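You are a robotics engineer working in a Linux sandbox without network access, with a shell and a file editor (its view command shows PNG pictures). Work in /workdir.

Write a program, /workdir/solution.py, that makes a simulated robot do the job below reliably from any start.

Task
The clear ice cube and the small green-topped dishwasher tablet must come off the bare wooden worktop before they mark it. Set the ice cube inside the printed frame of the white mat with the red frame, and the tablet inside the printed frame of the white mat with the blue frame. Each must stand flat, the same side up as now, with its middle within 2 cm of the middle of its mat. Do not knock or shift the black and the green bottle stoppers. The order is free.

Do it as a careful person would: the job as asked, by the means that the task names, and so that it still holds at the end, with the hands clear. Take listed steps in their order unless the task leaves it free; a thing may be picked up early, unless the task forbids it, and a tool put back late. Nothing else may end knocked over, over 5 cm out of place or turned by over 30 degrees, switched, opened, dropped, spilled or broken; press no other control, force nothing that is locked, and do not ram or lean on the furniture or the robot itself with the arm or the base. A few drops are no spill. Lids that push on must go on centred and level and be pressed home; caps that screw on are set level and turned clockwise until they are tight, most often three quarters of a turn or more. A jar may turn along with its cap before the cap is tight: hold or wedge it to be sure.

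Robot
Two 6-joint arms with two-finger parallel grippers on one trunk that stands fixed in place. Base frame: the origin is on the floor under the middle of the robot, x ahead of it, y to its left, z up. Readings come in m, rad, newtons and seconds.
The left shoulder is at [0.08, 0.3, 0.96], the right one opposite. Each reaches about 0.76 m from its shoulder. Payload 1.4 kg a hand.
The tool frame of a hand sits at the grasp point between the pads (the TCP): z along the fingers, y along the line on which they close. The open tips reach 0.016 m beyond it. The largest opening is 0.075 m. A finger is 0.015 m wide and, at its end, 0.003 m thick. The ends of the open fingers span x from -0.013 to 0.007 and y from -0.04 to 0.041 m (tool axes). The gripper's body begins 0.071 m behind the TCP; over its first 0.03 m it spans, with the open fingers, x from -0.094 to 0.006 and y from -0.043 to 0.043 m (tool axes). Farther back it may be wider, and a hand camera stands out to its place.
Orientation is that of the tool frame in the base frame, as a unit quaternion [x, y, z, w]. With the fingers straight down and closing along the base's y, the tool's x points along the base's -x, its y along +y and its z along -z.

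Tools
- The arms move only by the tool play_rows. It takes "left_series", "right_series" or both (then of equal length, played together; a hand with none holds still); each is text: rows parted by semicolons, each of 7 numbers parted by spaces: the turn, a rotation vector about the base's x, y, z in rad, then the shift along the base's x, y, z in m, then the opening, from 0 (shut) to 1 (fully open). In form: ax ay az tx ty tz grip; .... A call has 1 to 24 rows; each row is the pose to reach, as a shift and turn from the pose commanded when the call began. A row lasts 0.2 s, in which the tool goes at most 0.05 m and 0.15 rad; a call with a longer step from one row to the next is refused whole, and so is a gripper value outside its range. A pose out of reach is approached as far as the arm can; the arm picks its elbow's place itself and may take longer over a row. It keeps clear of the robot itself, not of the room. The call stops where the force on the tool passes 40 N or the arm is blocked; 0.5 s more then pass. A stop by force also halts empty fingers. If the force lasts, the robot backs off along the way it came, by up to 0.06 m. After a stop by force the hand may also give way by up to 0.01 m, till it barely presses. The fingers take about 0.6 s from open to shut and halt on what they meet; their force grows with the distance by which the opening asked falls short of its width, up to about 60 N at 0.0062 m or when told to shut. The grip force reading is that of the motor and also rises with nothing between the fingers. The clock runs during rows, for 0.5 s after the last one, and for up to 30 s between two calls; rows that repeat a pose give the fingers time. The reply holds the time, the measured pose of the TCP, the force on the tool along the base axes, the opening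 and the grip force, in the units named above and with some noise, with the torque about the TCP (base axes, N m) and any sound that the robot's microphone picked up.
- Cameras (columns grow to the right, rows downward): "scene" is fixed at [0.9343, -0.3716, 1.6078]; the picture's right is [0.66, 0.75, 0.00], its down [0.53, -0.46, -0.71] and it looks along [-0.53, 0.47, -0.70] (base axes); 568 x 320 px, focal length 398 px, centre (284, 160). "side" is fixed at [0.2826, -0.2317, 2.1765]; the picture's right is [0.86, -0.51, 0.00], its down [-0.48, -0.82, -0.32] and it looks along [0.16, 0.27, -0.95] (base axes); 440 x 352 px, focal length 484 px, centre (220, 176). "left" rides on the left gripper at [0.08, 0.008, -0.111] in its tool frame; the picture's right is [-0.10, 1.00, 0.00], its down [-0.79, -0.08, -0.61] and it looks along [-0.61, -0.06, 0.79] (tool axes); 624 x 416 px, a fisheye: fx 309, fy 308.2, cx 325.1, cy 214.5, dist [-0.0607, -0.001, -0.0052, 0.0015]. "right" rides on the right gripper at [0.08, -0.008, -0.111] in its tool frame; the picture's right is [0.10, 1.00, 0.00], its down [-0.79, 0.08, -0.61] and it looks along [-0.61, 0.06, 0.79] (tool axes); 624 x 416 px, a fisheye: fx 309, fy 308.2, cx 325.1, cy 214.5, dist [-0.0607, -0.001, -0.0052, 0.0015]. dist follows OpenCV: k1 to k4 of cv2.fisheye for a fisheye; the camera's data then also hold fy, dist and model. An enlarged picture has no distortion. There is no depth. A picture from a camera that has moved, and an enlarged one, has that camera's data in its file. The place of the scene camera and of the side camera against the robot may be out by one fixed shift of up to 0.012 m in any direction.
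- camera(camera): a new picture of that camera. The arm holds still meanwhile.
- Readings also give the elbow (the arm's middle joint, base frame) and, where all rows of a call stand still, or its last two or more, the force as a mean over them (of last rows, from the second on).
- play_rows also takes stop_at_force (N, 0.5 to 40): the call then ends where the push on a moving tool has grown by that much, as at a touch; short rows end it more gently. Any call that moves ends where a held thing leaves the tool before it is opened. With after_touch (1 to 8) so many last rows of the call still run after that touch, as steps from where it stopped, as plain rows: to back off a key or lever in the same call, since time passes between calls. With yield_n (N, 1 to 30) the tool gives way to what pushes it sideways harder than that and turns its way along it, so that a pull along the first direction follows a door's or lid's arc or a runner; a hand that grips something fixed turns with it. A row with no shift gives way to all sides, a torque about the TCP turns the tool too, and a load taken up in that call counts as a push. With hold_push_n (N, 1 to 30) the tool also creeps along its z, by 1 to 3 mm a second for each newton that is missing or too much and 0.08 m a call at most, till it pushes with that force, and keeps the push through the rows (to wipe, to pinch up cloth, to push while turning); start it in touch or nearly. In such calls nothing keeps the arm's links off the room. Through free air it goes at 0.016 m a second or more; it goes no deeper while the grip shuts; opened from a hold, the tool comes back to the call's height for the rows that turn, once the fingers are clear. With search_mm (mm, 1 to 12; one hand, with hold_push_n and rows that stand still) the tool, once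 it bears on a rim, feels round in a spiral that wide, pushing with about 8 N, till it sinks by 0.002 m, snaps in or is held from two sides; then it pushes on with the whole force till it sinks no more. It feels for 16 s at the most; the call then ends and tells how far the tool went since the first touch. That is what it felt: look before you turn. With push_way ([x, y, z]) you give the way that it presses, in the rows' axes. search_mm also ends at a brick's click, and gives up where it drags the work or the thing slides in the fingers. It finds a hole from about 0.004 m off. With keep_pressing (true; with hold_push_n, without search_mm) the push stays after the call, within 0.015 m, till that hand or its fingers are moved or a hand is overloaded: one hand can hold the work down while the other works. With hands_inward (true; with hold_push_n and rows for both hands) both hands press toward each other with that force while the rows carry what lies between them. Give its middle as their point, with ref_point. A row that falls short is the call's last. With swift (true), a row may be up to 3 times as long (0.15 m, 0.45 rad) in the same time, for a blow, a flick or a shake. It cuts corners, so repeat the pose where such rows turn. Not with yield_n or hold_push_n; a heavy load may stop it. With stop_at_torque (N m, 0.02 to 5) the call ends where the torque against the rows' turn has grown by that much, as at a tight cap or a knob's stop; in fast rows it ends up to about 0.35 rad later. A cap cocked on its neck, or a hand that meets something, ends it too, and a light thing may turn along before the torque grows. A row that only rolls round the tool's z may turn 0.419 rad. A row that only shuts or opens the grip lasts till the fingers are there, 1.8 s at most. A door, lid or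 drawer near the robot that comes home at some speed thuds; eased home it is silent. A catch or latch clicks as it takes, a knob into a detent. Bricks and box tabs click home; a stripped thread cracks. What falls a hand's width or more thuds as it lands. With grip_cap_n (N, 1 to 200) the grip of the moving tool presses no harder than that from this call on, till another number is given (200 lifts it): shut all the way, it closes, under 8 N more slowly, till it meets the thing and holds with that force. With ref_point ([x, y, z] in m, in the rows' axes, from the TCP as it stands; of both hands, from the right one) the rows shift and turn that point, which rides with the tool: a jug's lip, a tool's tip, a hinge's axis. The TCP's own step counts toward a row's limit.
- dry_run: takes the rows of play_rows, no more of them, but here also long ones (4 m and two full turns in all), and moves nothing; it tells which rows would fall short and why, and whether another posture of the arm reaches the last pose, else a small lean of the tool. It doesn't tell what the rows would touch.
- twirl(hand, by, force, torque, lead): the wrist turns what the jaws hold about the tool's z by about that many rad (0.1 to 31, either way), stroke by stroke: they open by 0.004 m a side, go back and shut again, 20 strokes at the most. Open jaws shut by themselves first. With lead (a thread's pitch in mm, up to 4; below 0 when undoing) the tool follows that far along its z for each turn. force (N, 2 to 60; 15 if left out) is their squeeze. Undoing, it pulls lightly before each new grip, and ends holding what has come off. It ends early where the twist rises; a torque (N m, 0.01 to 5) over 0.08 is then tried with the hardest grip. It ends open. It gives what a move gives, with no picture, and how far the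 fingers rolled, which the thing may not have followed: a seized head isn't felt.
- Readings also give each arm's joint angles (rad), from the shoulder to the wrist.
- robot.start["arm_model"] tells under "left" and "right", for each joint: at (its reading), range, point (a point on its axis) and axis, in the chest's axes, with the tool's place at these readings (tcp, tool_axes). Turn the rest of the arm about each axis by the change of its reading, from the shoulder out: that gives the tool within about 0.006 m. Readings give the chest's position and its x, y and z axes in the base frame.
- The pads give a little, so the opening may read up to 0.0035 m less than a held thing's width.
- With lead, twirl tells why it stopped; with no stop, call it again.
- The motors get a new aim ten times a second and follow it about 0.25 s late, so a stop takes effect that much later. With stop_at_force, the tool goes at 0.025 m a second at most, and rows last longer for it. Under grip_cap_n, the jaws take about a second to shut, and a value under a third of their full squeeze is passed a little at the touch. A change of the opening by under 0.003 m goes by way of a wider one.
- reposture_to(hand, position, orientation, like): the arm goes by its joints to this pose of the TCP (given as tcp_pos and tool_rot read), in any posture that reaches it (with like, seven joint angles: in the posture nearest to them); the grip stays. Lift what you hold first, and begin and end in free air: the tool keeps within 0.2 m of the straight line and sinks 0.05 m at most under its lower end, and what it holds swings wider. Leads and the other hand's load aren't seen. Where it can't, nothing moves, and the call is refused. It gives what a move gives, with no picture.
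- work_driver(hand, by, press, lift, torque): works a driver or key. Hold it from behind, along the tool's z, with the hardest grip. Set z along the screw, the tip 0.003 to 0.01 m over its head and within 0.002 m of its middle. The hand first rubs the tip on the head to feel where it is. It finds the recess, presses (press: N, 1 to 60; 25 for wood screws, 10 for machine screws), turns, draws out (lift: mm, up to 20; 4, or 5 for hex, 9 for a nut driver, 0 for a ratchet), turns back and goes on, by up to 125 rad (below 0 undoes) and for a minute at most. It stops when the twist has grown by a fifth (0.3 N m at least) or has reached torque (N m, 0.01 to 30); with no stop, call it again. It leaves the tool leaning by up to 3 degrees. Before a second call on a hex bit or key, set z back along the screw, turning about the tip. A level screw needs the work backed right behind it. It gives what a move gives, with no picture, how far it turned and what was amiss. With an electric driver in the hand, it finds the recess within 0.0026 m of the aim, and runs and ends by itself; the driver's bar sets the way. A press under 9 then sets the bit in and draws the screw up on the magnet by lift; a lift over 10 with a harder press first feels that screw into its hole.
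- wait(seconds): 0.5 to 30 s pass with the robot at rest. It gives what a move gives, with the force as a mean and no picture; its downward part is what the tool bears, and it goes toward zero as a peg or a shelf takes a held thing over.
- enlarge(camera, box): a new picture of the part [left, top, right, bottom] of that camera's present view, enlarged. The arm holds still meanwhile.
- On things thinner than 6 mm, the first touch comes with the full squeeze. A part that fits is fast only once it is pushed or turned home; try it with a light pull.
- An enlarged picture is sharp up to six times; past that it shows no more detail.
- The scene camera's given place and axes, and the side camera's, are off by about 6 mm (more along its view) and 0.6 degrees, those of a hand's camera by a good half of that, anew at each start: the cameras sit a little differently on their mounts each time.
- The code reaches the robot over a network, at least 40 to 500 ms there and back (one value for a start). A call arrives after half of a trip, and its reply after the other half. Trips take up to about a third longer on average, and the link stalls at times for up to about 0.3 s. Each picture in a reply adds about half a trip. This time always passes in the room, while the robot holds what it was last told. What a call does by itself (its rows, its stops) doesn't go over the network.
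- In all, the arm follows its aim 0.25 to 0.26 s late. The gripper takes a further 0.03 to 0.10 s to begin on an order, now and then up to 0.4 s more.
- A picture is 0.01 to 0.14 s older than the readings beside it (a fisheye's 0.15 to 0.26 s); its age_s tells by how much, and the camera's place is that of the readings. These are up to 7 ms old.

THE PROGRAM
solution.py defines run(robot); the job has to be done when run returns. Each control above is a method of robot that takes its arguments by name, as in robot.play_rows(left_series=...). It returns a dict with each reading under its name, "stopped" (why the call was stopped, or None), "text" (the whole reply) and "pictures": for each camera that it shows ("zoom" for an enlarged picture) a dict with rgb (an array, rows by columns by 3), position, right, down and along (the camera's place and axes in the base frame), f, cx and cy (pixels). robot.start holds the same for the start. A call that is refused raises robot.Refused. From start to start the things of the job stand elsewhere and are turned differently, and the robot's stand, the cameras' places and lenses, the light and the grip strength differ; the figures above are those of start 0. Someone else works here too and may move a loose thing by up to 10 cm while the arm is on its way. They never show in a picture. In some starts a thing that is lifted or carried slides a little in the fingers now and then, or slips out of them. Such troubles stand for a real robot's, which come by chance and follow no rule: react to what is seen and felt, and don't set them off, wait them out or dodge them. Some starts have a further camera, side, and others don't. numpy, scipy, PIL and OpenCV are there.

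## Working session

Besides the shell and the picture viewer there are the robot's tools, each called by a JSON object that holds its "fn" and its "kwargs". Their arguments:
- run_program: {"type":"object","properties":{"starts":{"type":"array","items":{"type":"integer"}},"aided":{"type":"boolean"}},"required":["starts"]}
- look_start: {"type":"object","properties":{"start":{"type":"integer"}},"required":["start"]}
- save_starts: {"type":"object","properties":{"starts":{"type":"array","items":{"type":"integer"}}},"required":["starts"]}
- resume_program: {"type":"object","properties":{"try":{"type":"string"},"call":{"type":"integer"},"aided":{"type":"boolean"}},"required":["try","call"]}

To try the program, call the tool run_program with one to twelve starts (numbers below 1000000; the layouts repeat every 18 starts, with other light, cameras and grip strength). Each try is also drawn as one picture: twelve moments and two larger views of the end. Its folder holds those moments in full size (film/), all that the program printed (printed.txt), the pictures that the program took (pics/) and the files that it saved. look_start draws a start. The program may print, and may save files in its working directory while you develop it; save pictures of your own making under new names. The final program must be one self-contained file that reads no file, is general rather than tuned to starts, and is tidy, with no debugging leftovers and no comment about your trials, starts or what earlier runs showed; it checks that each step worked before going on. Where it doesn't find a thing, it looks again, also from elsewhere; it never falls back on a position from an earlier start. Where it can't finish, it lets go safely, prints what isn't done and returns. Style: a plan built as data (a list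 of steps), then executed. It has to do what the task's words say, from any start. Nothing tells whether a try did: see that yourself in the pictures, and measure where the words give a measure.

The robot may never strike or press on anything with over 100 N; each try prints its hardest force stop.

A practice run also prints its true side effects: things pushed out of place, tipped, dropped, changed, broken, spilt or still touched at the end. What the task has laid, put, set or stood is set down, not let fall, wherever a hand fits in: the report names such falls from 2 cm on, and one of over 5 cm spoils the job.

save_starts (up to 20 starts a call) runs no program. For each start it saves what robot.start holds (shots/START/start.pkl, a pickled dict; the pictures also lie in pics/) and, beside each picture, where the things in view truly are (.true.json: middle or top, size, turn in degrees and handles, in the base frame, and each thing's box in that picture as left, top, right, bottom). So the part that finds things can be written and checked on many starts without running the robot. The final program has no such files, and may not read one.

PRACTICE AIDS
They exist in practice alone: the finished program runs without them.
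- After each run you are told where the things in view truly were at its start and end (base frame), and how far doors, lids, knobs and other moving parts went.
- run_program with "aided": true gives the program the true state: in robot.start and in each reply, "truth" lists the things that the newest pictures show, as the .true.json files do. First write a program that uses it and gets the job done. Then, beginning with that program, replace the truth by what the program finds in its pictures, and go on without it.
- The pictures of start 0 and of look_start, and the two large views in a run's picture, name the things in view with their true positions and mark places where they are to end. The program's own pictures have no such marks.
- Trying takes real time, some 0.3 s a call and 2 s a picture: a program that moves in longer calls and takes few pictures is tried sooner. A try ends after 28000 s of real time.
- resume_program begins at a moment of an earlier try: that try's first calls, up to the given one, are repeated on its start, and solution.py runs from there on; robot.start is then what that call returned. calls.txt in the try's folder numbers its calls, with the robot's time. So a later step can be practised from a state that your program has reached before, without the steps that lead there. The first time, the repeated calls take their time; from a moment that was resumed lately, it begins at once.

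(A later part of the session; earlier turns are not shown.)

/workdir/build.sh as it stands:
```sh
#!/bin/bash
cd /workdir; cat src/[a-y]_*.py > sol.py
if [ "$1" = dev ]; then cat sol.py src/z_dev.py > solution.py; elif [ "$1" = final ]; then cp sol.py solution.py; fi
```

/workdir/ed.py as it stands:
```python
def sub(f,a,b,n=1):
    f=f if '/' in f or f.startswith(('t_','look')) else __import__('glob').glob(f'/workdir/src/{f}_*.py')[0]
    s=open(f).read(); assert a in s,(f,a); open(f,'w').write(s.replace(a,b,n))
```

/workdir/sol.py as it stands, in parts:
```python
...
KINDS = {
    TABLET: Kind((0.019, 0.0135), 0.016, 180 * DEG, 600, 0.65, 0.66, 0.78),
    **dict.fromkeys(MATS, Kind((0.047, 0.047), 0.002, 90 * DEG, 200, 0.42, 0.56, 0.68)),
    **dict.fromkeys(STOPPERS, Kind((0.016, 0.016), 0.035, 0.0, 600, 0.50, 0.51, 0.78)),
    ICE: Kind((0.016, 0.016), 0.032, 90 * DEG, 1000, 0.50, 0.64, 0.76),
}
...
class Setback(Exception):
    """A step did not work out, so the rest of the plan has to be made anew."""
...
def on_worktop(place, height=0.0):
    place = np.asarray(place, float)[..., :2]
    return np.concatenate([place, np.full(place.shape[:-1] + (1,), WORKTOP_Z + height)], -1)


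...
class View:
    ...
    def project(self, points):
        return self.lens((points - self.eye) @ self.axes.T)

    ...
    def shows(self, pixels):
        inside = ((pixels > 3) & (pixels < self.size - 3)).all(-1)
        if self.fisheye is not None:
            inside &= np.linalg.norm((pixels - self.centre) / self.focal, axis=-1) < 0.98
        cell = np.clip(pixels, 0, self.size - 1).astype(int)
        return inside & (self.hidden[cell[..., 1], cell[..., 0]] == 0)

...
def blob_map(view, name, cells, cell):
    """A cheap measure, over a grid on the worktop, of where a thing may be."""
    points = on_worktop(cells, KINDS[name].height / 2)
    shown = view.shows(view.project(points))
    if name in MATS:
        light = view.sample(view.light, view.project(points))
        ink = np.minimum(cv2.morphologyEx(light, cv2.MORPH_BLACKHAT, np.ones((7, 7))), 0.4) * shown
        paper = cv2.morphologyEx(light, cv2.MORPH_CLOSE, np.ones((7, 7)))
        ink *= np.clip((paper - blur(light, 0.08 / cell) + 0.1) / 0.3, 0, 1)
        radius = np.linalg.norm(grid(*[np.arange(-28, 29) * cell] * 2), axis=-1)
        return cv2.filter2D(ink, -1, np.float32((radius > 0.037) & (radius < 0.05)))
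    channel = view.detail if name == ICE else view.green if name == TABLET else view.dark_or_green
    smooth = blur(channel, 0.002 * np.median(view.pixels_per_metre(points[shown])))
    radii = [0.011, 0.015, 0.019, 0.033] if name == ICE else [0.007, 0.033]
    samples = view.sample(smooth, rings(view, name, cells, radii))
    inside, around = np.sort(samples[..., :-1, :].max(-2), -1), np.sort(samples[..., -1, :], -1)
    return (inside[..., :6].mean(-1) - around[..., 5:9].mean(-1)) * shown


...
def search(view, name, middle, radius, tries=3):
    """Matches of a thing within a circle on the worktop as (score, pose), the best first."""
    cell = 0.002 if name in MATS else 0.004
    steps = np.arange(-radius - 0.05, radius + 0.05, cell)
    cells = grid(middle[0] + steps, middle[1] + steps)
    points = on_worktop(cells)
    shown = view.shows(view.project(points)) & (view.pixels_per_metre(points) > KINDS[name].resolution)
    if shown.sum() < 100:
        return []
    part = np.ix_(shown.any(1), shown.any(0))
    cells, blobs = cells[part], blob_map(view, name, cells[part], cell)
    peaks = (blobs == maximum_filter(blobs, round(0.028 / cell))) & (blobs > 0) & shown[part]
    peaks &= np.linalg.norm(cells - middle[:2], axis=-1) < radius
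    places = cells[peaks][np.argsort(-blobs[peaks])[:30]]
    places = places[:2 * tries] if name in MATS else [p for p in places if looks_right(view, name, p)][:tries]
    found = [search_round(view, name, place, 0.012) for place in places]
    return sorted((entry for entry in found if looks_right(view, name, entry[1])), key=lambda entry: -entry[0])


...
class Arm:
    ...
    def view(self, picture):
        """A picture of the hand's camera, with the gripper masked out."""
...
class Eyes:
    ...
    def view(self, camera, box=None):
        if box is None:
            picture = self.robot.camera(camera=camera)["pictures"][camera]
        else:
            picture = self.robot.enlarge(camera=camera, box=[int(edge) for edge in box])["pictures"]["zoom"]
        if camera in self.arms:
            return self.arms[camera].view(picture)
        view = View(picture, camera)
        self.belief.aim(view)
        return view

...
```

```bash
cd /workdir && for s in 9 15; do echo == $s; grep -v "move->" runs/024_start$s/dev.txt | cut -c1-260 | head -48; done
```

```text
== 9
BLIND {'ice cube'}
survey []
    survey #15: red-t* 0.89 [0.7 -5.8]-0; bluet* 0.78 [-0.2 -5.1]1; tablt* 0.87 [0.6 -3.6]0; stop1* 0.89 [1.2 -2.1]; stop2* 0.99 [1.2 -2.5]
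    mount [0.9 -0.3 0.2] 0.78
    look e=[0.2 -0.3 -0.6][0.9 -2.7 -0.0] #19: red-t 0.98 [5.0 -1.5]-0; stop1 0.86 [5.6 -4.1]
    survey #24: 
    look e=[0.2 -0.3 -0.6][0.9 -2.7 -0.0] #26: blue- MISSED
    survey #31: ice e* 0.69 [-180.3 259.2]-19
approach ['left', 'ice cube', '']
    look e=[-1.0 2.1 -0.3][0.6 -2.9 -0.3] #40: red-t 0.60 [5.8 -2.7]-0; ice e!REJ -0.05 [-179.1 262.6]-19; ice c MISSED
    look e=[-1.1 1.6 -0.3][0.6 -2.9 -0.3] #49: red-t 0.62 [5.8 -2.6]-0; ice e!REJ -0.42 [-179.0 262.2]-19; ice c MISSED
    look e=[-1.0 -0.1 -2.6][0.8 -2.7 -0.9] #58: red-t 0.50 [3.9 -1.0]0; ice e!REJ 0.11 [-179.1 261.9]-19; ice c MISSED
    look e=[0.9 2.8 -4.3][0.5 -2.0 -1.5] #67: red-t 0.33 [0.9 -0.5]1; blue- MISSED; ice e!REJ -0.03 [-180.0 261.0]-19; ice c MISSED
    look e=[0.9 1.4 -5.0][0.6 -2.1 -1.6] #76: red-t 0.60 [-0.1 -0.5]1; ice e!REJ -0.11 [-180.2 260.4]-19; ice c MISSED
SETBACK the hand's camera doesn't show the ice cube
survey []
    survey #89: 
    look e=[0.9 -4.5 -3.7][0.5 -2.5 -1.3] #91: red-t 0.97 [-0.0 0.8]1; stop1 0.87 [4.9 -2.0]
    survey #96: 
    look e=[0.9 -4.5 -3.7][0.5 -2.5 -1.3] #98: blue- MISSED
    survey #103: ice e* 0.87 [6.0 -0.2]1
approach ['left', 'ice cube', '']
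    look e=[-0.6 0.5 -4.8][1.0 -1.7 -2.0] #106: tablt 0.85 [8.6 -1.7]1; red-t 0.99 [1.8 3.9]1; bluet 0.74 [10.1 -1.2]1; stop1 0.94 [7.8 2.0]; stop2 0.96 [11.3 -0.9]; ice e 0.88 [4.6 2.3]1
pick_up ['left', 'ice cube', ''] cost 0.54 lean 48 h 22 ah 5 tw -8 op 58
    look e=[-0.2 -1.2 -5.2][1.0 -1.6 -1.8] #111: red-t 0.98 [3.0 3.4]1; bluet 0.74 [11.0 -2.8]1; stop1 0.95 [8.2 1.3]; stop2 0.94 [12.1 -1.8]; ice e 0.78 [4.7 2.2]1
    look e=[0.1 -0.8 -4.8][1.1 -1.7 -1.8] #114: stop1 0.78 [8.4 0.7]; ice e 0.94 [4.5 2.5]1
      grip w31.5 f16.5 z17.4 F[3 -2 0]
carry ['left', 'ice cube', '']
    slide #123 [-2.0] was 0 lift 21 true [-0.1] ah [-4.8] tilt 0 z 21 f16.3
    look e=[0.3 1.3 -4.1][1.0 -1.7 -1.8] #123: red-t 0.90 [3.2 3.2]1; stop1 0.83 [8.3 0.3]
    slide #126 [-2.5] was 0 lift 17 true [-1.7] ah [-6.6] tilt 0 z 19 f16.8
    look e=[0.3 0.5 -5.0][0.9 -1.8 -1.7] #126: red-t 0.90 [3.0 4.2]1; stop1 0.90 [9.3 -0.5]
    slide #129 [-2.0] was 0 lift 15 true [-1.5] ah [-4.8] tilt 0 z 17 f16.2
    look e=[0.4 0.8 -5.7][0.8 -1.9 -1.5] #129: red-t 0.86 [3.0 2.4]1; stop1 0.84 [9.1 -1.5]
    slide #132 [-2.5] was 0 lift 16 true [-1.0] ah [-3.9] tilt 0 z 17 f16.4
    look e=[0.7 1.6 -6.3][0.6 -1.9 -1.4] #132: red-t 0.83 [2.4 2.4]1; stop1 0.85 [8.6 -1.9]
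    slide #135 [3.5] was 0 lift 21 true [0.9] ah [-3.6] tilt 3 z 20 f16.2
    look e=[0.7 2.5 -6.8][0.5 -1.9 -1.3] #135: red-t 0.80 [2.0 2.8]1; stop1 0.94 [8.4 -2.6]
set_down ['left', 'ice cube', '']
      grip w57.4 f0.1 z25.5 F[-4 1 -1]
inspect ['left', 'ice cube', '']
    look e=[0.3 3.7 -6.1][0.3 -2.1 -1.2] #145: red-t 0.84 [1.7 3.7]1; bluet 0.16 [10.5 -5.2]1; stop1 0.93 [8.3 -2.4]; stop2 0.90 [11.7 -4.0]; ice e 0.93 [1.1 4.5]1
approach ['right', 'tablet', '']
park ['left']
    mount [5.6 1.7 -4.3] 0.66
    look e=[-3.1 -5.9 3.8][0.5 1.1 -2.5] #150: tablt 0.97 [6.9 -4.1]0; red-t 0.77 [1.7 4.0]1; bluet 0.99 [5.2 -2.1]1; stop1 0.92 [5.1 -0.0]; stop2 0.97 [7.2 -1.6]
pick_up ['right', 'tablet', ''] cost 0.35 lean 38 h 20 ah 4 tw 270 op 64
    mount [5.6 1.7 -4.3] 0.66
== 15
BLIND {'tablet', 'stopper 1', 'ice cube'}
survey []
    survey #32: red-t* 0.97 [-1.6 -5.4]-0; bluet* 0.99 [0.6 -3.5]0
    mount [-0.3 0.4 -2.6] 0.82
    look e=[0.3 -0.1 1.1][1.1 1.3 0.6] #36: red-t 0.96 [-5.1 -1.7]0; bluet 0.73 [-3.1 -0.8]1
    survey #43: tablt* 0.96 [-1.8 -4.1]-1; stop1* 0.93 [-2.4 -1.9]; stop2* 0.93 [-0.1 -2.9]
    look e=[1.2 -0.8 -0.2][1.5 1.2 0.9] #45: red-t 0.87 [-5.3 -1.5]-0; blue- MISSED
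    survey #46: ice e* 0.75 [-312.8 92.3]-4
approach ['left', 'ice cube', '']
    look e=[1.2 -0.9 -0.2][1.5 1.2 0.9] #59: red-t!REJ -0.04 [-5.3 -1.6]-0; red-f MISSED; blue- MISSED; ice e!REJ -0.18 [-312.8 92.3]-4; ice c MISSED
    look e=[1.2 -0.9 -0.2][1.5 1.2 0.9] #72: red-t!REJ -0.06 [-5.3 -1.6]-0; red-f MISSED; bluet!REJ -0.00 [-3.7 -2.3]1; blue- MISSED; ice e!REJ -0.20 [-312.8 92.3]-4; ice c MISSED
    look e=[1.2 -0.9 -0.2][1.5 1.2 0.9] #86: tablt!REJ 0.06 [-2.4 -4.5]-1; table MISSED; red-t!REJ 0.03 [-5.3 -1.6]-0; red-f MISSED; blue- MISSED; ice e!REJ -0.09 [-312.8 92.3]-4; ice c MISSED
    look e=[1.6 -0.8 -0.3][1.5 1.5 0.9] #98: red-t 0.15 [-5.6 -1.5]-0; bluet 0.23 [-4.0 -2.3]1; ice c MISSED
    look e=[1.6 -0.8 -0.3][1.5 1.5 0.9] #111: red-t!REJ 0.06 [-5.8 -1.6]-0; red-f MISSED; blue- MISSED; ice e!REJ -0.16 [-313.1 91.5]-4; ice c MISSED
SETBACK the hand's camera doesn't show the ice cube
survey []
    survey #143: 
    look e=[1.1 -0.7 -0.4][1.4 1.3 1.0] #145: red-t 0.96 [-6.1 -1.5]-0; bluet 0.70 [-4.2 -2.0]1; stop1 0.84 [-4.2 -1.9]
    survey #152: ice e* 0.82 [-6.7 -1.6]1
approach ['left', 'ice cube', '']
    look e=[2.7 3.0 2.6][0.9 1.6 2.1] #155: tablt 0.95 [-2.8 -6.6]-2; red-t 0.98 [-4.3 -2.3]-1; bluet 0.94 [-5.6 -4.5]0; stop1 0.92 [-4.8 -5.0]; stop2 0.84 [-3.9 -9.0]; ice e 0.99 [-5.8 -3.6]-1
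pick_up ['left', 'ice cube', ''] cost 0.27 lean 42 h 23 ah 5 tw 0 op 58
    look e=[3.8 0.6 2.6][0.9 1.7 2.1] #160: tablt 0.95 [-4.3 -3.6]-1; red-t 0.97 [-4.4 -3.4]-1; bluet 0.84 [-4.4 -4.0]0; stop1 0.93 [-3.7 -4.4]; stop2 0.80 [-2.2 -8.5]; ice e 0.98 [-5.2 -3.4]-1
    look e=[3.3 0.2 2.0][0.9 1.6 2.2] #163: red-t 0.86 [-4.2 -3.3]-1; bluet 0.55 [-4.3 -4.3]0; stop1 0.94 [-3.5 -4.6]; ice e 0.90 [-5.2 -3.7]-1
      grip w31.4 f15.7 z21.4 F[-5 3 -0]
carry ['left', 'ice cube', '']
    slide #170 [-1.0] was 0 lift 15 true [0.8] ah [6.3] tilt 0 z 14 f16.3
    look e=[3.1 2.7 3.2][0.7 1.6 2.0] #170: tablt 0.86 [-5.0 -4.5]-1; red-t 0.90 [-3.9 -3.3]-1; bluet 0.72 [-4.2 -4.7]0; stop1 0.93 [-3.1 -4.9]
    slide #173 [-0.5] was 0 lift 15 true [-1.0] ah [4.6] tilt 1 z 16 f16.0
    look e=[2.1 -0.5 3.4][1.1 1.7 2.1] #173: tablt 0.91 [-4.0 -4.0]-1; red-t 0.96 [-2.6 -2.9]-1; bluet 0.56 [-2.9 -5.1]0; stop1 0.93 [-1.4 -5.8]
    slide #176 [-0.5] was 0 lift 15 true [-0.5] ah [3.2] tilt 1 z 15 f16.2
    look e=[1.8 0.2 2.6][1.2 1.6 1.9] #176: tablt 0.90 [-3.8 -4.4]-1; red-t 0.98 [-2.6 -3.6]-1; stop1 0.94 [-1.8 -5.8]
    slide #179 [-1.0] was 0 lift 15 true [-0.8] ah [2.8] tilt 1 z 16 f16.2
    look e=[1.7 0.6 2.3][1.4 1.4 1.8] #179: tablt 0.91 [-4.0 -4.7]-1; red-t 0.97 [-2.7 -3.2]-1; stop1 0.91 [-1.8 -5.8]
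set_down ['left', 'ice cube', '']
      grip w57.7 f0.1 z22.8 F[-0 1 0]
inspect ['left', 'ice cube', '']
    look e=[2.0 2.0 2.1][1.4 1.2 1.7] #188: tablt 0.93 [-4.3 -5.4]-1; red-t 0.82 [-2.8 -3.3]-1; bluet 0.49 [-3.1 -5.8]0; stop1 0.90 [-2.3 -5.7]; ice e 0.59 [-3.7 -3.4]0
approach ['right', 'tablet', '']
park ['left']
    mount [-0.6 0.1 -2.9] 0.67
    look e=[5.1 -4.3 1.0][1.2 2.0 -4.1] #193: tablt 0.97 [-4.1 -5.2]-2; red-t 0.71 [-2.3 -3.3]-1; bluet 0.93 [-4.4 -5.6]-0; stop1 0.90 [-2.6 -5.1]; stop2 0.92 [-1.6 -10.0]
pick_up ['right', 'tablet', ''] cost 0.13 lean 46 h 19 ah 5 tw 0 op 53
    mount [-2.1 0.2 0.4] 0.70
    look e=[5.6 -3.2 -0.5][1.4 2.0 -4.1] #196: tablt 0.95 [-2.9 -4.4]-1; bluet 0.81 [-3.3 -6.3]-0; stop1 0.89 [-1.8 -5.5]; stop2 0.81 [-0.2 -11.0]
    look e=[5.6 -3.8 -0.8][1.4 2.0 -4.1] #198: tablt 0.80 [-2.8 -4.1]-1
      grip w26.7 f16.3 z18.5 F[-0 1 1]
carry ['right', 'tablet', '']
```

```bash
cd /workdir && ./build.sh dev
```

```text
(no output)
```

{"fn": "run_program", "kwargs": {"starts": [111,113,114,116,118,119,121,122,124,125,126,127], "aided": true}}

```text
start 111: the program ran to its end; ended at 298 s after 214 calls; force stops 0; side effects: none; picture: runs/025_start111/film.png
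truly, at the start (base frame, m): ice cube middle [0.619, 0.181, 0.926], turned 76.0 degrees; beer mat middle [0.836, 0.244, 0.911], turned 73.0 degrees; dishwasher tablet middle [0.621, 0.127, 0.918], turned 14.0 degrees; beer mat middle [0.647, -0.082, 0.911], turned -94.0 degrees; bottle stopper middle [0.802, 0.027, 0.927], turned 28.0 degrees; bottle stopper middle [0.955, -0.073, 0.927], turned -96.0 degrees
truly, at the end (base frame, m): ice cube middle [0.818, 0.247, 0.928], turned 96.0 degrees; beer mat middle [0.824, 0.244, 0.911], turned 85.0 degrees; dishwasher tablet middle [0.644, -0.084, 0.92], turned -69.0 degrees; beer mat middle [0.647, -0.082, 0.911], turned -94.0 degrees; bottle stopper middle [0.802, 0.027, 0.927], turned 28.0 degrees; bottle stopper middle [0.955, -0.073, 0.927], turned -96.0 degrees
truly, parts that move: top left service counter drawer slides from 0 (shut) to 475 (open) mm: -0 at the start, -0 to -0 on the way, -0 at the end; spray bottle trigger turns from 0 (shut) to 20 (open) degrees: -0 at the start, -0 to -0 on the way, -0 at the end; second left service counter drawer slides from 0 (shut) to 475 (open) mm: 0 at the start, 0 to 0 on the way, 0 at the end
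Setback: the ice cube is not where it was.
The ice cube stands on the red-framed mat.
The tablet stands on the blue-framed mat.

start 113: the program ran to its end; ended at 160 s after 118 calls; force stops 0; side effects: none; picture: runs/025_start113/film.png
truly, at the start (base frame, m): ice cube middle [0.46, 0.039, 0.926], turned 96.0 degrees; beer mat middle [0.542, 0.26, 0.911], turned 100.0 degrees; dishwasher tablet middle [0.568, -0.054, 0.918], turned -157.0 degrees; beer mat middle [0.681, -0.156, 0.911], turned -28.0 degrees; bottle stopper middle [0.728, 0.235, 0.927], turned 103.0 degrees; bottle stopper middle [0.625, 0.072, 0.927], turned 78.0 degrees; top left service counter drawer middle [0.622, 0.139, 0.779], slid to -0.0 (shut 0.0, open 0.475); second left service counter drawer middle [0.622, 0.139, 0.635], slid to 0.0 (shut 0.0, open 0.475)
truly, at the end (base frame, m): ice cube middle [0.541, 0.262, 0.928], turned 86.0 degrees; beer mat middle [0.542, 0.26, 0.911], turned 100.0 degrees; dishwasher tablet middle [0.68, -0.158, 0.92], turned -167.0 degrees; beer mat middle [0.681, -0.156, 0.911], turned -28.0 degrees; bottle stopper middle [0.728, 0.235, 0.927], turned 103.0 degrees; bottle stopper middle [0.625, 0.072, 0.927], turned 78.0 degrees; top left service counter drawer middle [0.622, 0.139, 0.779], slid to -0.0 (shut 0.0, open 0.475)
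truly, parts that move: top left service counter drawer slides from 0 (shut) to 475 (open) mm: -0 at the start, -0 to -0 on the way, -0 at the end; second left service counter drawer slides from 0 (shut) to 475 (open) mm: 0 at the start, 0 to 0 on the way, 0 at the end; spray bottle trigger turns from 0 (shut) to 20 (open) degrees: -0 at the start, -0 to -0 on the way, -0 at the end; tap spout turns from 0 (shut) to 60 (open) degrees: 0 at the start, 0 to 0 on the way, 0 at the end; aisle light switch turns from -25 (shut) to 25 (open) degrees: 25 at the start, 25 to 25 on the way, 25 at the end
Setback: the ice cube is not where it was.
The ice cube stands on the red-framed mat.
The tablet stands on the blue-framed mat.

start 114: the program ran to its end; ended at 137 s after 142 calls; force stops 0; side effects: none; picture: runs/025_start114/film.png
truly, at the start (base frame, m): ice cube middle [0.667, 0.059, 0.926], turned 126.0 degrees; beer mat middle [0.636, 0.191, 0.911], turned -89.0 degrees; dishwasher tablet middle [0.6, -0.049, 0.918], turned 121.0 degrees; beer mat middle [0.693, -0.254, 0.911], turned -100.0 degrees; bottle stopper middle [0.787, 0.127, 0.927], turned -94.0 degrees; bottle stopper middle [0.81, -0.272, 0.927], turned 38.0 degrees
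truly, at the end (base frame, m): ice cube middle [0.633, 0.193, 0.928], turned 170.0 degrees; beer mat middle [0.636, 0.191, 0.911], turned -89.0 degrees; dishwasher tablet middle [0.692, -0.254, 0.92], turned 95.0 degrees; beer mat middle [0.693, -0.254, 0.911], turned -100.0 degrees; bottle stopper middle [0.787, 0.127, 0.927], turned -94.0 degrees; bottle stopper middle [0.81, -0.272, 0.927], turned 38.0 degrees
truly, parts that move: top left service counter drawer slides from 0 (shut) to 475 (open) mm: -0 at the start, -0 to -0 on the way, -0 at the end; spray bottle trigger turns from 0 (shut) to 20 (open) degrees: -0 at the start, -0 to -0 on the way, -0 at the end; second left service counter drawer slides from 0 (shut) to 475 (open) mm: 0 at the start, 0 to 0 on the way, 0 at the end
Setback: the hand doesn't get down to the ice cube.
The ice cube stands on the red-framed mat.
The tablet stands on the blue-framed mat.

start 116: the program ran to its end; ended at 103 s after 93 calls; force stops 0; side effects: none; picture: runs/025_start116/film.png
truly, at the start (base frame, m): ice cube middle [0.547, -0.378, 0.926], turned 79.0 degrees; beer mat middle [0.57, -0.219, 0.911], turned 164.0 degrees; dishwasher tablet middle [0.457, -0.282, 0.918], turned -98.0 degrees; beer mat middle [0.47, -0.468, 0.911], turned -19.0 degrees; bottle stopper middle [0.674, -0.429, 0.927], turned -179.0 degrees; bottle stopper middle [0.425, -0.606, 0.927], turned 125.0 degrees
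truly, at the end (base frame, m): ice cube middle [0.569, -0.218, 0.928], turned 99.0 degrees; beer mat middle [0.57, -0.219, 0.911], turned 164.0 degrees; dishwasher tablet middle [0.47, -0.469, 0.92], turned -112.0 degrees; beer mat middle [0.47, -0.468, 0.911], turned -19.0 degrees; bottle stopper middle [0.674, -0.429, 0.927], turned -179.0 degrees; bottle stopper middle [0.425, -0.606, 0.927], turned 125.0 degrees; top left service counter drawer middle [0.609, -0.412, 0.779], slid to -0.0 (shut 0.0, open 0.475)
truly, parts that move: top left service counter drawer slides from 0 (shut) to 475 (open) mm: -0 at the start, -0 to -0 on the way, -0 at the end; spray bottle trigger turns from 0 (shut) to 20 (open) degrees: -0 at the start, -0 to -0 on the way, -0 at the end; second left service counter drawer slides from 0 (shut) to 475 (open) mm: 0 at the start, 0 to 0 on the way, 0 at the end; third left service counter drawer slides from 0 (shut) to 475 (open) mm: 0 at the start, 0 to 0 on the way, 0 at the end
Setback: the ice cube is not where it was.
The ice cube stands on the red-framed mat.
The tablet stands on the blue-framed mat.

start 118: the program ran to its end; ended at 139 s after 107 calls; force stops 0; side effects: none; picture: runs/025_start118/film.png
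truly, at the start (base frame, m): ice cube middle [0.583, 0.031, 0.926], turned -57.0 degrees; beer mat middle [0.494, 0.104, 0.911], turned -46.0 degrees; dishwasher tablet middle [0.477, -0.158, 0.918], turned 74.0 degrees; beer mat middle [0.596, -0.063, 0.911], turned -36.0 degrees; bottle stopper middle [0.602, 0.104, 0.927], turned 4.0 degrees; bottle stopper middle [0.666, -0.265, 0.927], turned -132.0 degrees; paper bag middle [0.67, 0.48, 1.025]; top left service counter drawer middle [0.672, -0.111, 0.779], slid to -0.0 (shut 0.0, open 0.475); bottle cooler door middle [0.435, 0.484, 0.498], turned to 0.0 degrees (shut 0.0, open 112.0)
truly, at the end (base frame, m): ice cube middle [0.492, 0.104, 0.928], turned -47.0 degrees; beer mat middle [0.494, 0.104, 0.911], turned -46.0 degrees; dishwasher tablet middle [0.589, -0.067, 0.92], turned 27.0 degrees; beer mat middle [0.596, -0.063, 0.911], turned -36.0 degrees; bottle stopper middle [0.602, 0.104, 0.927], turned 4.0 degrees; bottle stopper middle [0.666, -0.265, 0.927], turned -132.0 degrees; paper bag middle [0.67, 0.48, 1.025]; bottle cooler door middle [0.435, 0.484, 0.498], turned to 0.0 degrees (shut 0.0, open 112.0)
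truly, parts that move: top left service counter drawer slides from 0 (shut) to 475 (open) mm: -0 at the start, -0 to -0 on the way, -0 at the end; bottle cooler door turns from 0 (shut) to 112 (open) degrees: 0 at the start, 0 to 0 on the way, 0 at the end; spray bottle trigger turns from 0 (shut) to 20 (open) degrees: -0 at the start, -0 to -0 on the way, -0 at the end; second left service counter drawer slides from 0 (shut) to 475 (open) mm: 0 at the start, 0 to 0 on the way, 0 at the end
Setback: the tablet is not where it was.
Setback: the right arm was stopped: stopped in row 8 (right hand): the held thing left the tool; the commanded pose is now the measured one.
The ice cube stands on the red-framed mat.
The tablet stands on the blue-framed mat.

start 119: the program ran to its end; ended at 141 s after 120 calls; force stops 0; side effects: none; picture: runs/025_start119/film.png
truly, at the start (base frame, m): ice cube middle [0.729, 0.171, 0.926], turned -15.0 degrees; beer mat middle [0.584, 0.281, 0.911], turned -14.0 degrees; dishwasher tablet middle [0.547, 0.188, 0.918], turned 23.0 degrees; beer mat middle [0.594, -0.01, 0.911], turned 65.0 degrees; bottle stopper middle [0.812, 0.271, 0.927], turned -136.0 degrees; bottle stopper middle [0.701, 0.092, 0.927], turned -69.0 degrees; top left service counter drawer middle [0.772, 0.089, 0.779], slid to -0.0 (shut 0.0, open 0.475)
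truly, at the end (base frame, m): ice cube middle [0.583, 0.282, 0.928], turned -2.0 degrees; beer mat middle [0.584, 0.281, 0.911], turned -14.0 degrees; dishwasher tablet middle [0.595, -0.013, 0.92], turned -31.0 degrees; beer mat middle [0.594, -0.01, 0.911], turned 65.0 degrees; bottle stopper middle [0.812, 0.271, 0.927], turned -136.0 degrees; bottle stopper middle [0.701, 0.092, 0.927], turned -69.0 degrees
truly, parts that move: top left service counter drawer slides from 0 (shut) to 475 (open) mm: -0 at the start, -0 to -0 on the way, -0 at the end; second left service counter drawer slides from 0 (shut) to 475 (open) mm: 0 at the start, 0 to 0 on the way, 0 at the end; spray bottle trigger turns from 0 (shut) to 20 (open) degrees: -0 at the start, -0 to -0 on the way, -0 at the end; third left service counter drawer slides from 0 (shut) to 475 (open) mm: 0 at the start, 0 to 0 on the way, 0 at the end
Setback: the ice cube has slid to the fingertips.
The ice cube stands on the red-framed mat.
The tablet stands on the blue-framed mat.

start 121: the program ran to its end; ended at 138 s after 125 calls; force stops 0; side effects: none; picture: runs/025_start121/film.png
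truly, at the start (base frame, m): ice cube middle [0.631, 0.087, 0.926], turned 39.0 degrees; beer mat middle [0.463, 0.089, 0.911], turned 55.0 degrees; dishwasher tablet middle [0.475, -0.172, 0.918], turned 59.0 degrees; beer mat middle [0.722, -0.185, 0.911], turned 61.0 degrees; bottle stopper middle [0.683, -0.028, 0.927], turned 5.0 degrees; bottle stopper middle [0.672, -0.314, 0.927], turned -54.0 degrees; paper bag middle [0.57, 0.58, 1.025]
truly, at the end (base frame, m): ice cube middle [0.465, 0.085, 0.928], turned 62.0 degrees; beer mat middle [0.463, 0.089, 0.911], turned 55.0 degrees; dishwasher tablet middle [0.714, -0.185, 0.92], turned 11.0 degrees; beer mat middle [0.722, -0.185, 0.911], turned 61.0 degrees; bottle stopper middle [0.683, -0.028, 0.927], turned 5.0 degrees; bottle stopper middle [0.672, -0.314, 0.927], turned -54.0 degrees; paper bag middle [0.57, 0.58, 1.025]
truly, parts that move: spray bottle trigger turns from 0 (shut) to 20 (open) degrees: -0 at the start, -0 to -0 on the way, -0 at the end; top left service counter drawer slides from 0 (shut) to 475 (open) mm: -0 at the start, -0 to -0 on the way, -0 at the end; second left service counter drawer slides from 0 (shut) to 475 (open) mm: 0 at the start, 0 to 0 on the way, 0 at the end; tasting light switch turns from -25 (shut) to 25 (open) degrees: 25 at the start, 25 to 25 on the way, 25 at the end; counter light switch turns from -25 (shut) to 25 (open) degrees: 25 at the start, 25 to 25 on the way, 25 at the end
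Setback: the ice cube is not where it was.
The ice cube stands on the red-framed mat.
The tablet stands on the blue-framed mat.

start 122: the program ran to its end; ended at 100 s after 91 calls; force stops 0; side effects: none; picture: runs/025_start122/film.png
truly, at the start (base frame, m): ice cube middle [0.62, -0.09, 0.926], turned -32.0 degrees; beer mat middle [0.544, 0.023, 0.911], turned -42.0 degrees; dishwasher tablet middle [0.524, -0.114, 0.918], turned 169.0 degrees; beer mat middle [0.561, -0.204, 0.911], turned 104.0 degrees; bottle stopper middle [0.663, -0.002, 0.927], turned 133.0 degrees; bottle stopper middle [0.8, -0.248, 0.927], turned -180.0 degrees; top left service counter drawer middle [0.722, 0.089, 0.779], slid to -0.0 (shut 0.0, open 0.475)
truly, at the end (base frame, m): ice cube middle [0.541, 0.023, 0.928], turned -56.0 degrees; beer mat middle [0.544, 0.023, 0.911], turned -42.0 degrees; dishwasher tablet middle [0.561, -0.204, 0.92], turned -169.0 degrees; beer mat middle [0.561, -0.204, 0.911], turned 104.0 degrees; bottle stopper middle [0.663, -0.002, 0.927], turned 133.0 degrees; bottle stopper middle [0.8, -0.248, 0.927], turned -180.0 degrees; top left service counter drawer middle [0.722, 0.089, 0.779], slid to -0.0 (shut 0.0, open 0.475)
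truly, parts that move: top left service counter drawer slides from 0 (shut) to 475 (open) mm: -0 at the start, -0 to -0 on the way, -0 at the end; second left service counter drawer slides from 0 (shut) to 475 (open) mm: 0 at the start, 0 to 0 on the way, 0 at the end
The ice cube stands on the red-framed mat.
The tablet stands on the blue-framed mat.

start 124: the program ran to its end; ended at 139 s after 99 calls; force stops 0; side effects: none; picture: runs/025_start124/film.png
truly, at the start (base frame, m): ice cube middle [0.535, -0.028, 0.926], turned -127.0 degrees; beer mat middle [0.558, 0.186, 0.911], turned 122.0 degrees; dishwasher tablet middle [0.605, -0.059, 0.918], turned 43.0 degrees; beer mat middle [0.531, -0.198, 0.911], turned -99.0 degrees; bottle stopper middle [0.577, 0.056, 0.927], turned -155.0 degrees; bottle stopper middle [0.706, -0.138, 0.927], turned 90.0 degrees; top left service counter drawer middle [0.722, 0.089, 0.779], slid to -0.0 (shut 0.0, open 0.475)
truly, at the end (base frame, m): ice cube middle [0.561, 0.187, 0.928], turned -102.0 degrees; beer mat middle [0.558, 0.186, 0.911], turned 122.0 degrees; dishwasher tablet middle [0.528, -0.201, 0.92], turned 12.0 degrees; beer mat middle [0.531, -0.198, 0.911], turned -99.0 degrees; bottle stopper middle [0.577, 0.056, 0.927], turned -155.0 degrees; bottle stopper middle [0.706, -0.138, 0.927], turned 90.0 degrees
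truly, parts that move: top left service counter drawer slides from 0 (shut) to 475 (open) mm: -0 at the start, -0 to -0 on the way, -0 at the end; second left service counter drawer slides from 0 (shut) to 475 (open) mm: 0 at the start, 0 to 0 on the way, 0 at the end; spray bottle trigger turns from 0 (shut) to 20 (open) degrees: -0 at the start, -0 to -0 on the way, -0 at the end
The ice cube stands on the red-framed mat.
The tablet stands on the blue-framed mat.

start 125: the program ran to its end; ended at 123 s after 108 calls; force stops 0; side effects: none; picture: runs/025_start125/film.png
truly, at the start (base frame, m): ice cube middle [0.657, -0.093, 0.926], turned -74.0 degrees; beer mat middle [0.532, 0.139, 0.911], turned 159.0 degrees; dishwasher tablet middle [0.502, -0.091, 0.918], turned 142.0 degrees; beer mat middle [0.556, -0.216, 0.911], turned -126.0 degrees; bottle stopper middle [0.692, 0.143, 0.927], turned -14.0 degrees; bottle stopper middle [0.702, -0.269, 0.927], turned -133.0 degrees; top left service counter drawer middle [0.722, 0.039, 0.779], slid to -0.0 (shut 0.0, open 0.475)
truly, at the end (base frame, m): ice cube middle [0.533, 0.141, 0.928], turned -48.0 degrees; beer mat middle [0.532, 0.139, 0.911], turned 159.0 degrees; dishwasher tablet middle [0.558, -0.216, 0.92], turned 99.0 degrees; beer mat middle [0.556, -0.216, 0.911], turned -126.0 degrees; bottle stopper middle [0.692, 0.143, 0.927], turned -14.0 degrees; bottle stopper middle [0.702, -0.269, 0.927], turned -133.0 degrees; top left service counter drawer middle [0.722, 0.039, 0.779], slid to -0.0 (shut 0.0, open 0.475)
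truly, parts that move: top left service counter drawer slides from 0 (shut) to 475 (open) mm: -0 at the start, -0 to -0 on the way, -0 at the end; second left service counter drawer slides from 0 (shut) to 475 (open) mm: 0 at the start, 0 to 0 on the way, 0 at the end; spray bottle trigger turns from 0 (shut) to 20 (open) degrees: -0 at the start, -0 to -0 on the way, -0 at the end
The ice cube stands on the red-framed mat.
The tablet stands on the blue-framed mat.

start 126: the program ran to its end; ended at 152 s after 113 calls; force stops 0; side effects: none; picture: runs/025_start126/film.png
truly, at the start (base frame, m): ice cube middle [0.557, -0.002, 0.926], turned -4.0 degrees; beer mat middle [0.543, 0.287, 0.911], turned 108.0 degrees; dishwasher tablet middle [0.582, 0.11, 0.918], turned -177.0 degrees; beer mat middle [0.594, -0.117, 0.911], turned -91.0 degrees; bottle stopper middle [0.65, 0.099, 0.927], turned -69.0 degrees; bottle stopper middle [0.612, 0.014, 0.927], turned 109.0 degrees; top left service counter drawer middle [0.722, 0.089, 0.779], slid to -0.0 (shut 0.0, open 0.475)
truly, at the end (base frame, m): ice cube middle [0.541, 0.289, 0.928], turned -1.0 degrees; beer mat middle [0.543, 0.287, 0.911], turned 108.0 degrees; dishwasher tablet middle [0.595, -0.117, 0.92], turned 142.0 degrees; beer mat middle [0.599, -0.121, 0.911], turned -91.0 degrees; bottle stopper middle [0.65, 0.099, 0.927], turned -69.0 degrees; bottle stopper middle [0.612, 0.014, 0.927], turned 109.0 degrees
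truly, parts that move: top left service counter drawer slides from 0 (shut) to 475 (open) mm: -0 at the start, -0 to -0 on the way, -0 at the end; second left service counter drawer slides from 0 (shut) to 475 (open) mm: 0 at the start, 0 to 0 on the way, 0 at the end; spray bottle trigger turns from 0 (shut) to 20 (open) degrees: -0 at the start, -0 to -0 on the way, -0 at the end
Setback: the ice cube is not where it was.
The ice cube stands on the red-framed mat.
The tablet stands on the blue-framed mat.

start 127: the program ran to its end; ended at 118 s after 87 calls; force stops 0; side effects: none; picture: runs/025_start127/film.png
truly, at the start (base frame, m): ice cube middle [0.455, -0.011, 0.926], turned -143.0 degrees; beer mat middle [0.398, 0.175, 0.911], turned 97.0 degrees; dishwasher tablet middle [0.369, -0.123, 0.918], turned -117.0 degrees; beer mat middle [0.587, -0.098, 0.911], turned -51.0 degrees; bottle stopper middle [0.617, -0.014, 0.927], turned -96.0 degrees; bottle stopper middle [0.691, -0.162, 0.927], turned 37.0 degrees; paper bag middle [0.57, 0.58, 1.025]
truly, at the end (base frame, m): ice cube middle [0.4, 0.18, 0.928], turned -124.0 degrees; beer mat middle [0.398, 0.175, 0.911], turned 97.0 degrees; dishwasher tablet middle [0.589, -0.096, 0.92], turned -159.0 degrees; beer mat middle [0.587, -0.098, 0.911], turned -51.0 degrees; bottle stopper middle [0.617, -0.014, 0.927], turned -96.0 degrees; bottle stopper middle [0.691, -0.162, 0.927], turned 37.0 degrees; paper bag middle [0.57, 0.58, 1.025]
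truly, parts that move: top left service counter drawer slides from 0 (shut) to 475 (open) mm: -0 at the start, -0 to -0 on the way, -0 at the end; spray bottle trigger turns from 0 (shut) to 20 (open) degrees: -0 at the start, -0 to -0 on the way, -0 at the end; second left service counter drawer slides from 0 (shut) to 475 (open) mm: 0 at the start, 0 to 0 on the way, 0 at the end; aisle light switch turns from -25 (shut) to 25 (open) degrees: 25 at the start, 25 to 25 on the way, 25 at the end; tasting light switch turns from -25 (shut) to 25 (open) degrees: 25 at the start, 25 to 25 on the way, 25 at the end
Setback: the ice cube is not where it was.
The ice cube stands on the red-framed mat.
The tablet stands on the blue-framed mat.
```

```bash
cd /workdir && grep -n "SETBACK" runs/025_start114/dev.txt; grep -B28 -A10 "SETBACK" runs/025_start114/dev.txt | cut -c1-220
```

```text
21:SETBACK the hand doesn't get down to the ice cube
survey []
    survey #40: red-t* 0.73 [-17.8 -1.1]0; bluet* 0.74 [-5.2 1.9]-0; tablt* 0.95 [-20.6 -4.9]1; ice e* 0.92 [-18.9 -3.3]1; stop1* 0.82 [-18.3 2.0]; stop2* 0.73 [-6.0 0.4]
approach ['left', 'ice cube', '']
      t11 move->[398 302 16] miss [1.1 -0.6 1.5][-0.0 -0.3 -0.0] F[0 0 -2] w74.9 r101 
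      t14 move->[397 302 90] miss [-0.3 0.6 -4.1][0.0 0.9 0.1] F[-2 0 -2] w74.9 r-1000 
      t18 move->[621 92 106] miss [-3.2 0.0 -4.5][0.4 0.3 -0.1] F[-6 2 -2] w74.9 r15 
    mount [1.0 0.3 -0.4] 0.55
    look e=[4.1 -5.6 1.3][-1.2 2.8 0.4] #45: tablt 0.94 [-10.2 -4.6]0; blue- MISSED; stop2 0.92 [-3.3 -0.9]; ice e 0.94 [-7.3 1.7]-1
      t22 move->[633 92 106] miss [-1.4 0.8 6.7][0.0 -0.4 0.0] F[-3 0 -0] w74.9 r16 
pick_up ['left', 'ice cube', ''] cost 0.77 lean 54 h 21 ah 6 tw 278 op 58
      t24 move->[642 79 65] miss [-1.8 -0.3 -2.3][0.0 0.4 -0.2] F[1 0 2] w58.0 r22 
    mount [0.8 0.3 0.6] 0.56
    look e=[3.6 -6.3 1.4][-1.4 2.7 0.4] #49: tablt 0.94 [-8.6 -1.1]-1; stop2 0.93 [-2.4 0.3]; ice e 0.90 [-7.0 1.0]-2
      t26 move->[654 66 27] miss [2.0 0.1 1.2][0.2 0.0 0.2] F[-2 1 1] w58.0 r24 
    mount [1.1 0.1 -0.4] 0.59
    look e=[4.6 -5.7 2.0][-1.4 2.5 0.4] #52: ice e 0.75 [-7.3 1.1]-2
      t28 move->[656 64 21] miss [-1.4 -0.1 3.0][0.0 -0.1 0.1] F[-8 3 -2] w58.0 r20 
      t30 move->[656 64 21] miss [0.7 0.1 2.3][-0.3 -0.5 -0.0] F[9 -2 1] w58.0 r20 
      t31 move->[657 64 21] miss [0.3 1.9 3.7][0.3 -0.1 0.3] F[7 -2 1] w58.0 r20 
      t33 move->[656 64 21] miss [-0.4 -0.6 6.0][0.1 -0.3 -0.1] F[7 -3 0] w58.0 r22 
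SETBACK the hand doesn't get down to the ice cube
approach ['left', 'ice cube', '']
      t36 move->[650 72 55] miss [1.3 -0.8 3.0][-0.3 -0.4 -0.1] F[0 -0 -2] w58.0 r16 
      t37 move->[637 86 90] miss [-1.5 -0.4 0.1][0.0 0.1 -0.0] F[-3 -0 -4] w58.0 r12 
      t39 move->[630 93 106] miss [0.7 -1.5 4.6][-0.1 -1.3 0.2] F[5 -2 -0] w75.1 r13 
    mount [1.1 0.1 -0.4] 0.59
    look e=[4.3 -7.5 3.5][-1.0 2.6 0.5] #61: tablt 0.95 [-8.3 -0.4]-1; blue- MISSED; stop2 0.92 [-2.7 0.3]; ice e 0.98 [-7.1 1.3]-2
pick_up ['left', 'ice cube', ''] cost 0.83 lean 54 h 21 ah 6 tw 278 op 58
      t42 move->[643 79 65] miss [1.5 -0.5 -3.3][-0.0 -0.0 0.0] F[2 0 4] w57.9 r20 
    mount [1.1 0.1 -0.4] 0.59
    look e=[3.7 -3.9 2.9][-0.8 2.6 0.6] #64: tablt 0.94 [-9.3 -1.2]-1; stop2 0.92 [-2.2 -1.3]; ice e 0.85 [-6.8 1.1]-3
```

```bash
cd /workdir && grep -B8 -A40 "SETBACK the right" runs/025_start118/dev.txt | cut -c1-200; echo; echo ==== 126; grep -A60 "pick_up.*tablet" runs/025_start126/dev.txt | cut -c1-200 | tail -32
```

```text
    slide #91 [-1.0] was 0 lift 13 true [0.2] ah [0.9] tilt 0 z 13 f15.6
    look e=[1.6 -8.6 -6.6][-1.4 -3.2 0.1] #91: blue- MISSED
      t117 move->[522 -90 37] miss [-1.1 1.3 -2.3][0.1 0.3 -0.2] F[-3 -2 0] w27.0 r78 
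    slide #93 [-1.0] was 0 lift 20 true [-0.7] ah [-1.9] tilt 1 z 21 f16.5
    look e=[1.4 -7.9 -7.1][-0.8 -3.6 -0.6] #93: red-t -0.15 [3.2 -3.3]1; bluet 0.82 [3.5 -3.0]-0
      t120 move->[555 -81 37] miss [-1.4 -0.1 -1.3][0.3 0.5 0.3] F[-6 -4 -2] w27.0 r55 
    slide #95 [-1.0] was 0 lift 19 true [0.4] ah [-3.6] tilt 2 z 19 f15.9
    look e=[3.1 -5.2 -7.3][-0.3 -3.5 -0.9] #95: red-t 0.76 [4.0 -2.8]1; bluet 0.98 [4.2 -4.4]-0; stop2 0.86 [4.7 -2.6]
SETBACK the right arm was stopped: stopped in row 8 (right hand): the held thing left the tool; the commanded pose is now the measured one
put_aside ['right']
SETBACK the tablet slipped out of the fingers
      grip w53.3 f0.1 z36.9 F[3 0 0]
      t130 move->[580 -77 77] miss [-0.3 0.3 7.5][0.4 -1.0 0.0] F[2 1 -1] w53.3 r14 
      t132 move->[572 -81 90] miss [0.3 0.2 -4.8][-0.2 0.4 -0.0] F[7 3 2] w53.3 r12 
    mount [0.4 -2.0 -0.4] 0.66
    look e=[2.8 -3.9 -6.7][-0.7 -3.3 -0.6] #102: tablt 0.92 [8.0 -5.2]-0; red-t 0.78 [3.4 -3.4]0; bluet 0.99 [4.1 -4.1]0; stop1 0.98 [10.0 -7.0]; stop2 0.79 [3.9 -2.8]; ice e 0.80 [3.8 -3.8]-1
park ['right']
      t137 move->[310 -300 110] miss [-3.1 1.2 -9.9][0.3 1.2 0.2] F[2 1 1] w53.3 r127 
review ['ice cube']
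review ['tablet']
END t=137.1 calls=107 cpu=15

==== 126
    slide #89 [1.5] was 0 lift 18 true [1.5] ah [-3.5] tilt 2 z 16 f18.6
    look e=[1.3 -1.3 2.8][-2.7 0.7 1.9] #89: stop2 0.85 [5.7 2.1]
      t118 move->[550 -16 39] miss [0.5 0.4 -1.8][0.0 -0.1 -0.1] F[-6 4 -1] w26.3 r87 
    slide #91 [1.5] was 0 lift 20 true [2.8] ah [-2.9] tilt 2 z 17 f18.4
    look e=[1.8 -3.9 2.7][-2.8 0.7 1.8] #91: stop1 0.97 [6.9 -0.7]; stop2 0.98 [6.6 1.7]
      t120 move->[560 -48 39] miss [0.4 -0.9 1.2][-0.1 -0.2 0.4] F[-6 3 -1] w26.3 r64 
    slide #93 [4.0] was 0 lift 17 true [3.8] ah [-2.3] tilt 5 z 13 f19.0
    look e=[2.0 -4.2 3.3][-2.7 0.7 1.7] #93: stop1 0.91 [7.2 -0.8]; stop2 0.92 [6.9 2.2]
      t123 move->[572 -78 43] miss [0.7 1.8 -0.2][-0.1 -0.2 0.4] F[-6 5 -2] w26.3 r37 
    slide #95 [4.0] was 4 lift 22 true [4.2] ah [-3.2] tilt 5 z 18 f18.7
    look e=[1.4 -1.3 4.5][-2.9 1.1 1.9] #95: bluet 0.87 [5.4 -0.6]0; stop1 0.94 [7.4 2.7]
      t126 move->[586 -107 43] miss [0.6 0.3 0.1][0.0 -0.3 0.1] F[-7 5 -2] w26.3 r13 
    slide #97 [4.0] was 4 lift 22 true [3.9] ah [-3.5] tilt 5 z 18 f18.8
    look e=[0.9 -2.5 6.4][-3.0 1.4 1.8] #97: bluet 0.83 [7.2 -0.1]0; stop1 0.96 [8.9 3.6]
set_down ['left', 'tablet', '']
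      t128 move->[591 -109 35] miss [-0.6 1.0 -1.7][-0.0 0.2 0.1] F[-3 2 0] w26.3 r12 
      t131 move->[595 -112 23] miss [-0.2 -1.4 -4.8][0.3 0.4 -0.1] F[-2 1 2] w26.3 r14 
      grip w53.1 f0.1 z27.7 F[-2 2 0]
inspect ['left', 'tablet', '']
      t136 move->[589 -106 68] miss [0.2 -0.3 10.8][-0.6 -0.7 -0.2] F[-0 1 -2] w53.1 r10 
      t138 move->[577 -97 90] miss [0.2 -0.5 3.3][-0.2 -0.4 0.1] F[5 -4 1] w53.1 r10 
    look e=[1.3 -2.6 5.7][-2.8 2.1 1.8] #104: tablt 0.90 [7.6 0.4]-0; bluet 0.93 [3.8 3.0]0; stop1 0.98 [8.1 4.1]
park ['left']
      t143 move->[310 300 110] miss [-3.3 -1.6 -4.6][-0.2 0.3 -0.3] F[5 -0 3] w53.1 r127 
review ['ice cube']
size_up ['ice cube']
      t147 move->[496 294 110] miss [-1.4 -0.1 -2.7][0.4 0.1 0.0] F[-1 0 -0] w75.2 r136 
    look e=[-2.0 1.3 5.8][-2.2 0.9 1.2] #110: red-t 0.92 [5.0 4.3]1; ice e!REJ 0.24 [3.7 4.1]-1; ice c MISSED; tablt 0.87 [4.2 1.8]-1; red-t 0.90 [4.2 3.6]1; bluet!REJ 0.30 [4.5 2.6]0; blue- MISSED; s
park ['left']
      t151 move->[310 300 110] miss [-1.1 -0.2 -4.8][-0.0 0.8 0.3] F[1 0 1] w75.2 r130 
review ['tablet']
END t=151.4 calls=113 cpu=14
```

```bash
cd /workdir && python - <<'E'
from ed import sub
sub('c', '''    points = on_worktop(cells)
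    shown = view.shows(view.project(points)) & (view''', '''    points = on_worktop(cells, KINDS[name].height / 2)
    shown = view.shows(view.project(points)) & (view''')
sub('f', '''        if box is None:
            picture = self.robot.camera(camera=camera)["pictures"][camera]
        else:
            picture = self.robot.enlarge(camera=camera, box=[int(edge) for edge in box])["pictures"]["zoom"]
''', '''        try:
            if box is None:
                picture = self.robot.camera(camera=camera)["pictures"][camera]
            else:
                picture = self.robot.enlarge(camera=camera, box=[int(edge) for edge in box])["pictures"]["zoom"]
        except self.robot.Refused as refusal:
            raise Setback(f"a picture of the {camera} camera was refused: {refusal}") from refusal
''')
E
./build.sh; awk 'length>120 {print FILENAME":"FNR": "length}' src/[a-y]_*.py; python -m pyflakes sol.py 2>&1 | head; grep -n "^def \|^class \|    def " sol.py | awk -F'[ (]+' '{print $3=="" ? $2 : ($2=="def" ? $3 : $2)}' | while read n; do c=$(grep -c "\b$n\b" sol.py); [ "$c" -lt 2 ] && echo unused $n; done; for n in $(grep -oE "^[A-Z_, ]+ =" sol.py | tr -d '=,' ); do c=$(grep -c "\b$n\b" sol.py); [ "$c" -lt 2 ] && echo unused $n; done
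```

```text
src/c_outline.py:96: 122
src/d_belief.py:100: 131
src/e_arm.py:232: 126
src/g_plan.py:118: 122
src/g_plan.py:223: 123
src/h_job.py:173: 132
src/h_job.py:235: 127
src/h_job.py:260: 122
src/h_job.py:324: 121
python3.13: No module named pyflakes
unused View:
unused Belief:
unused __getitem__
unused Arm:
unused Eyes:
unused Planner:
unused Job:
```

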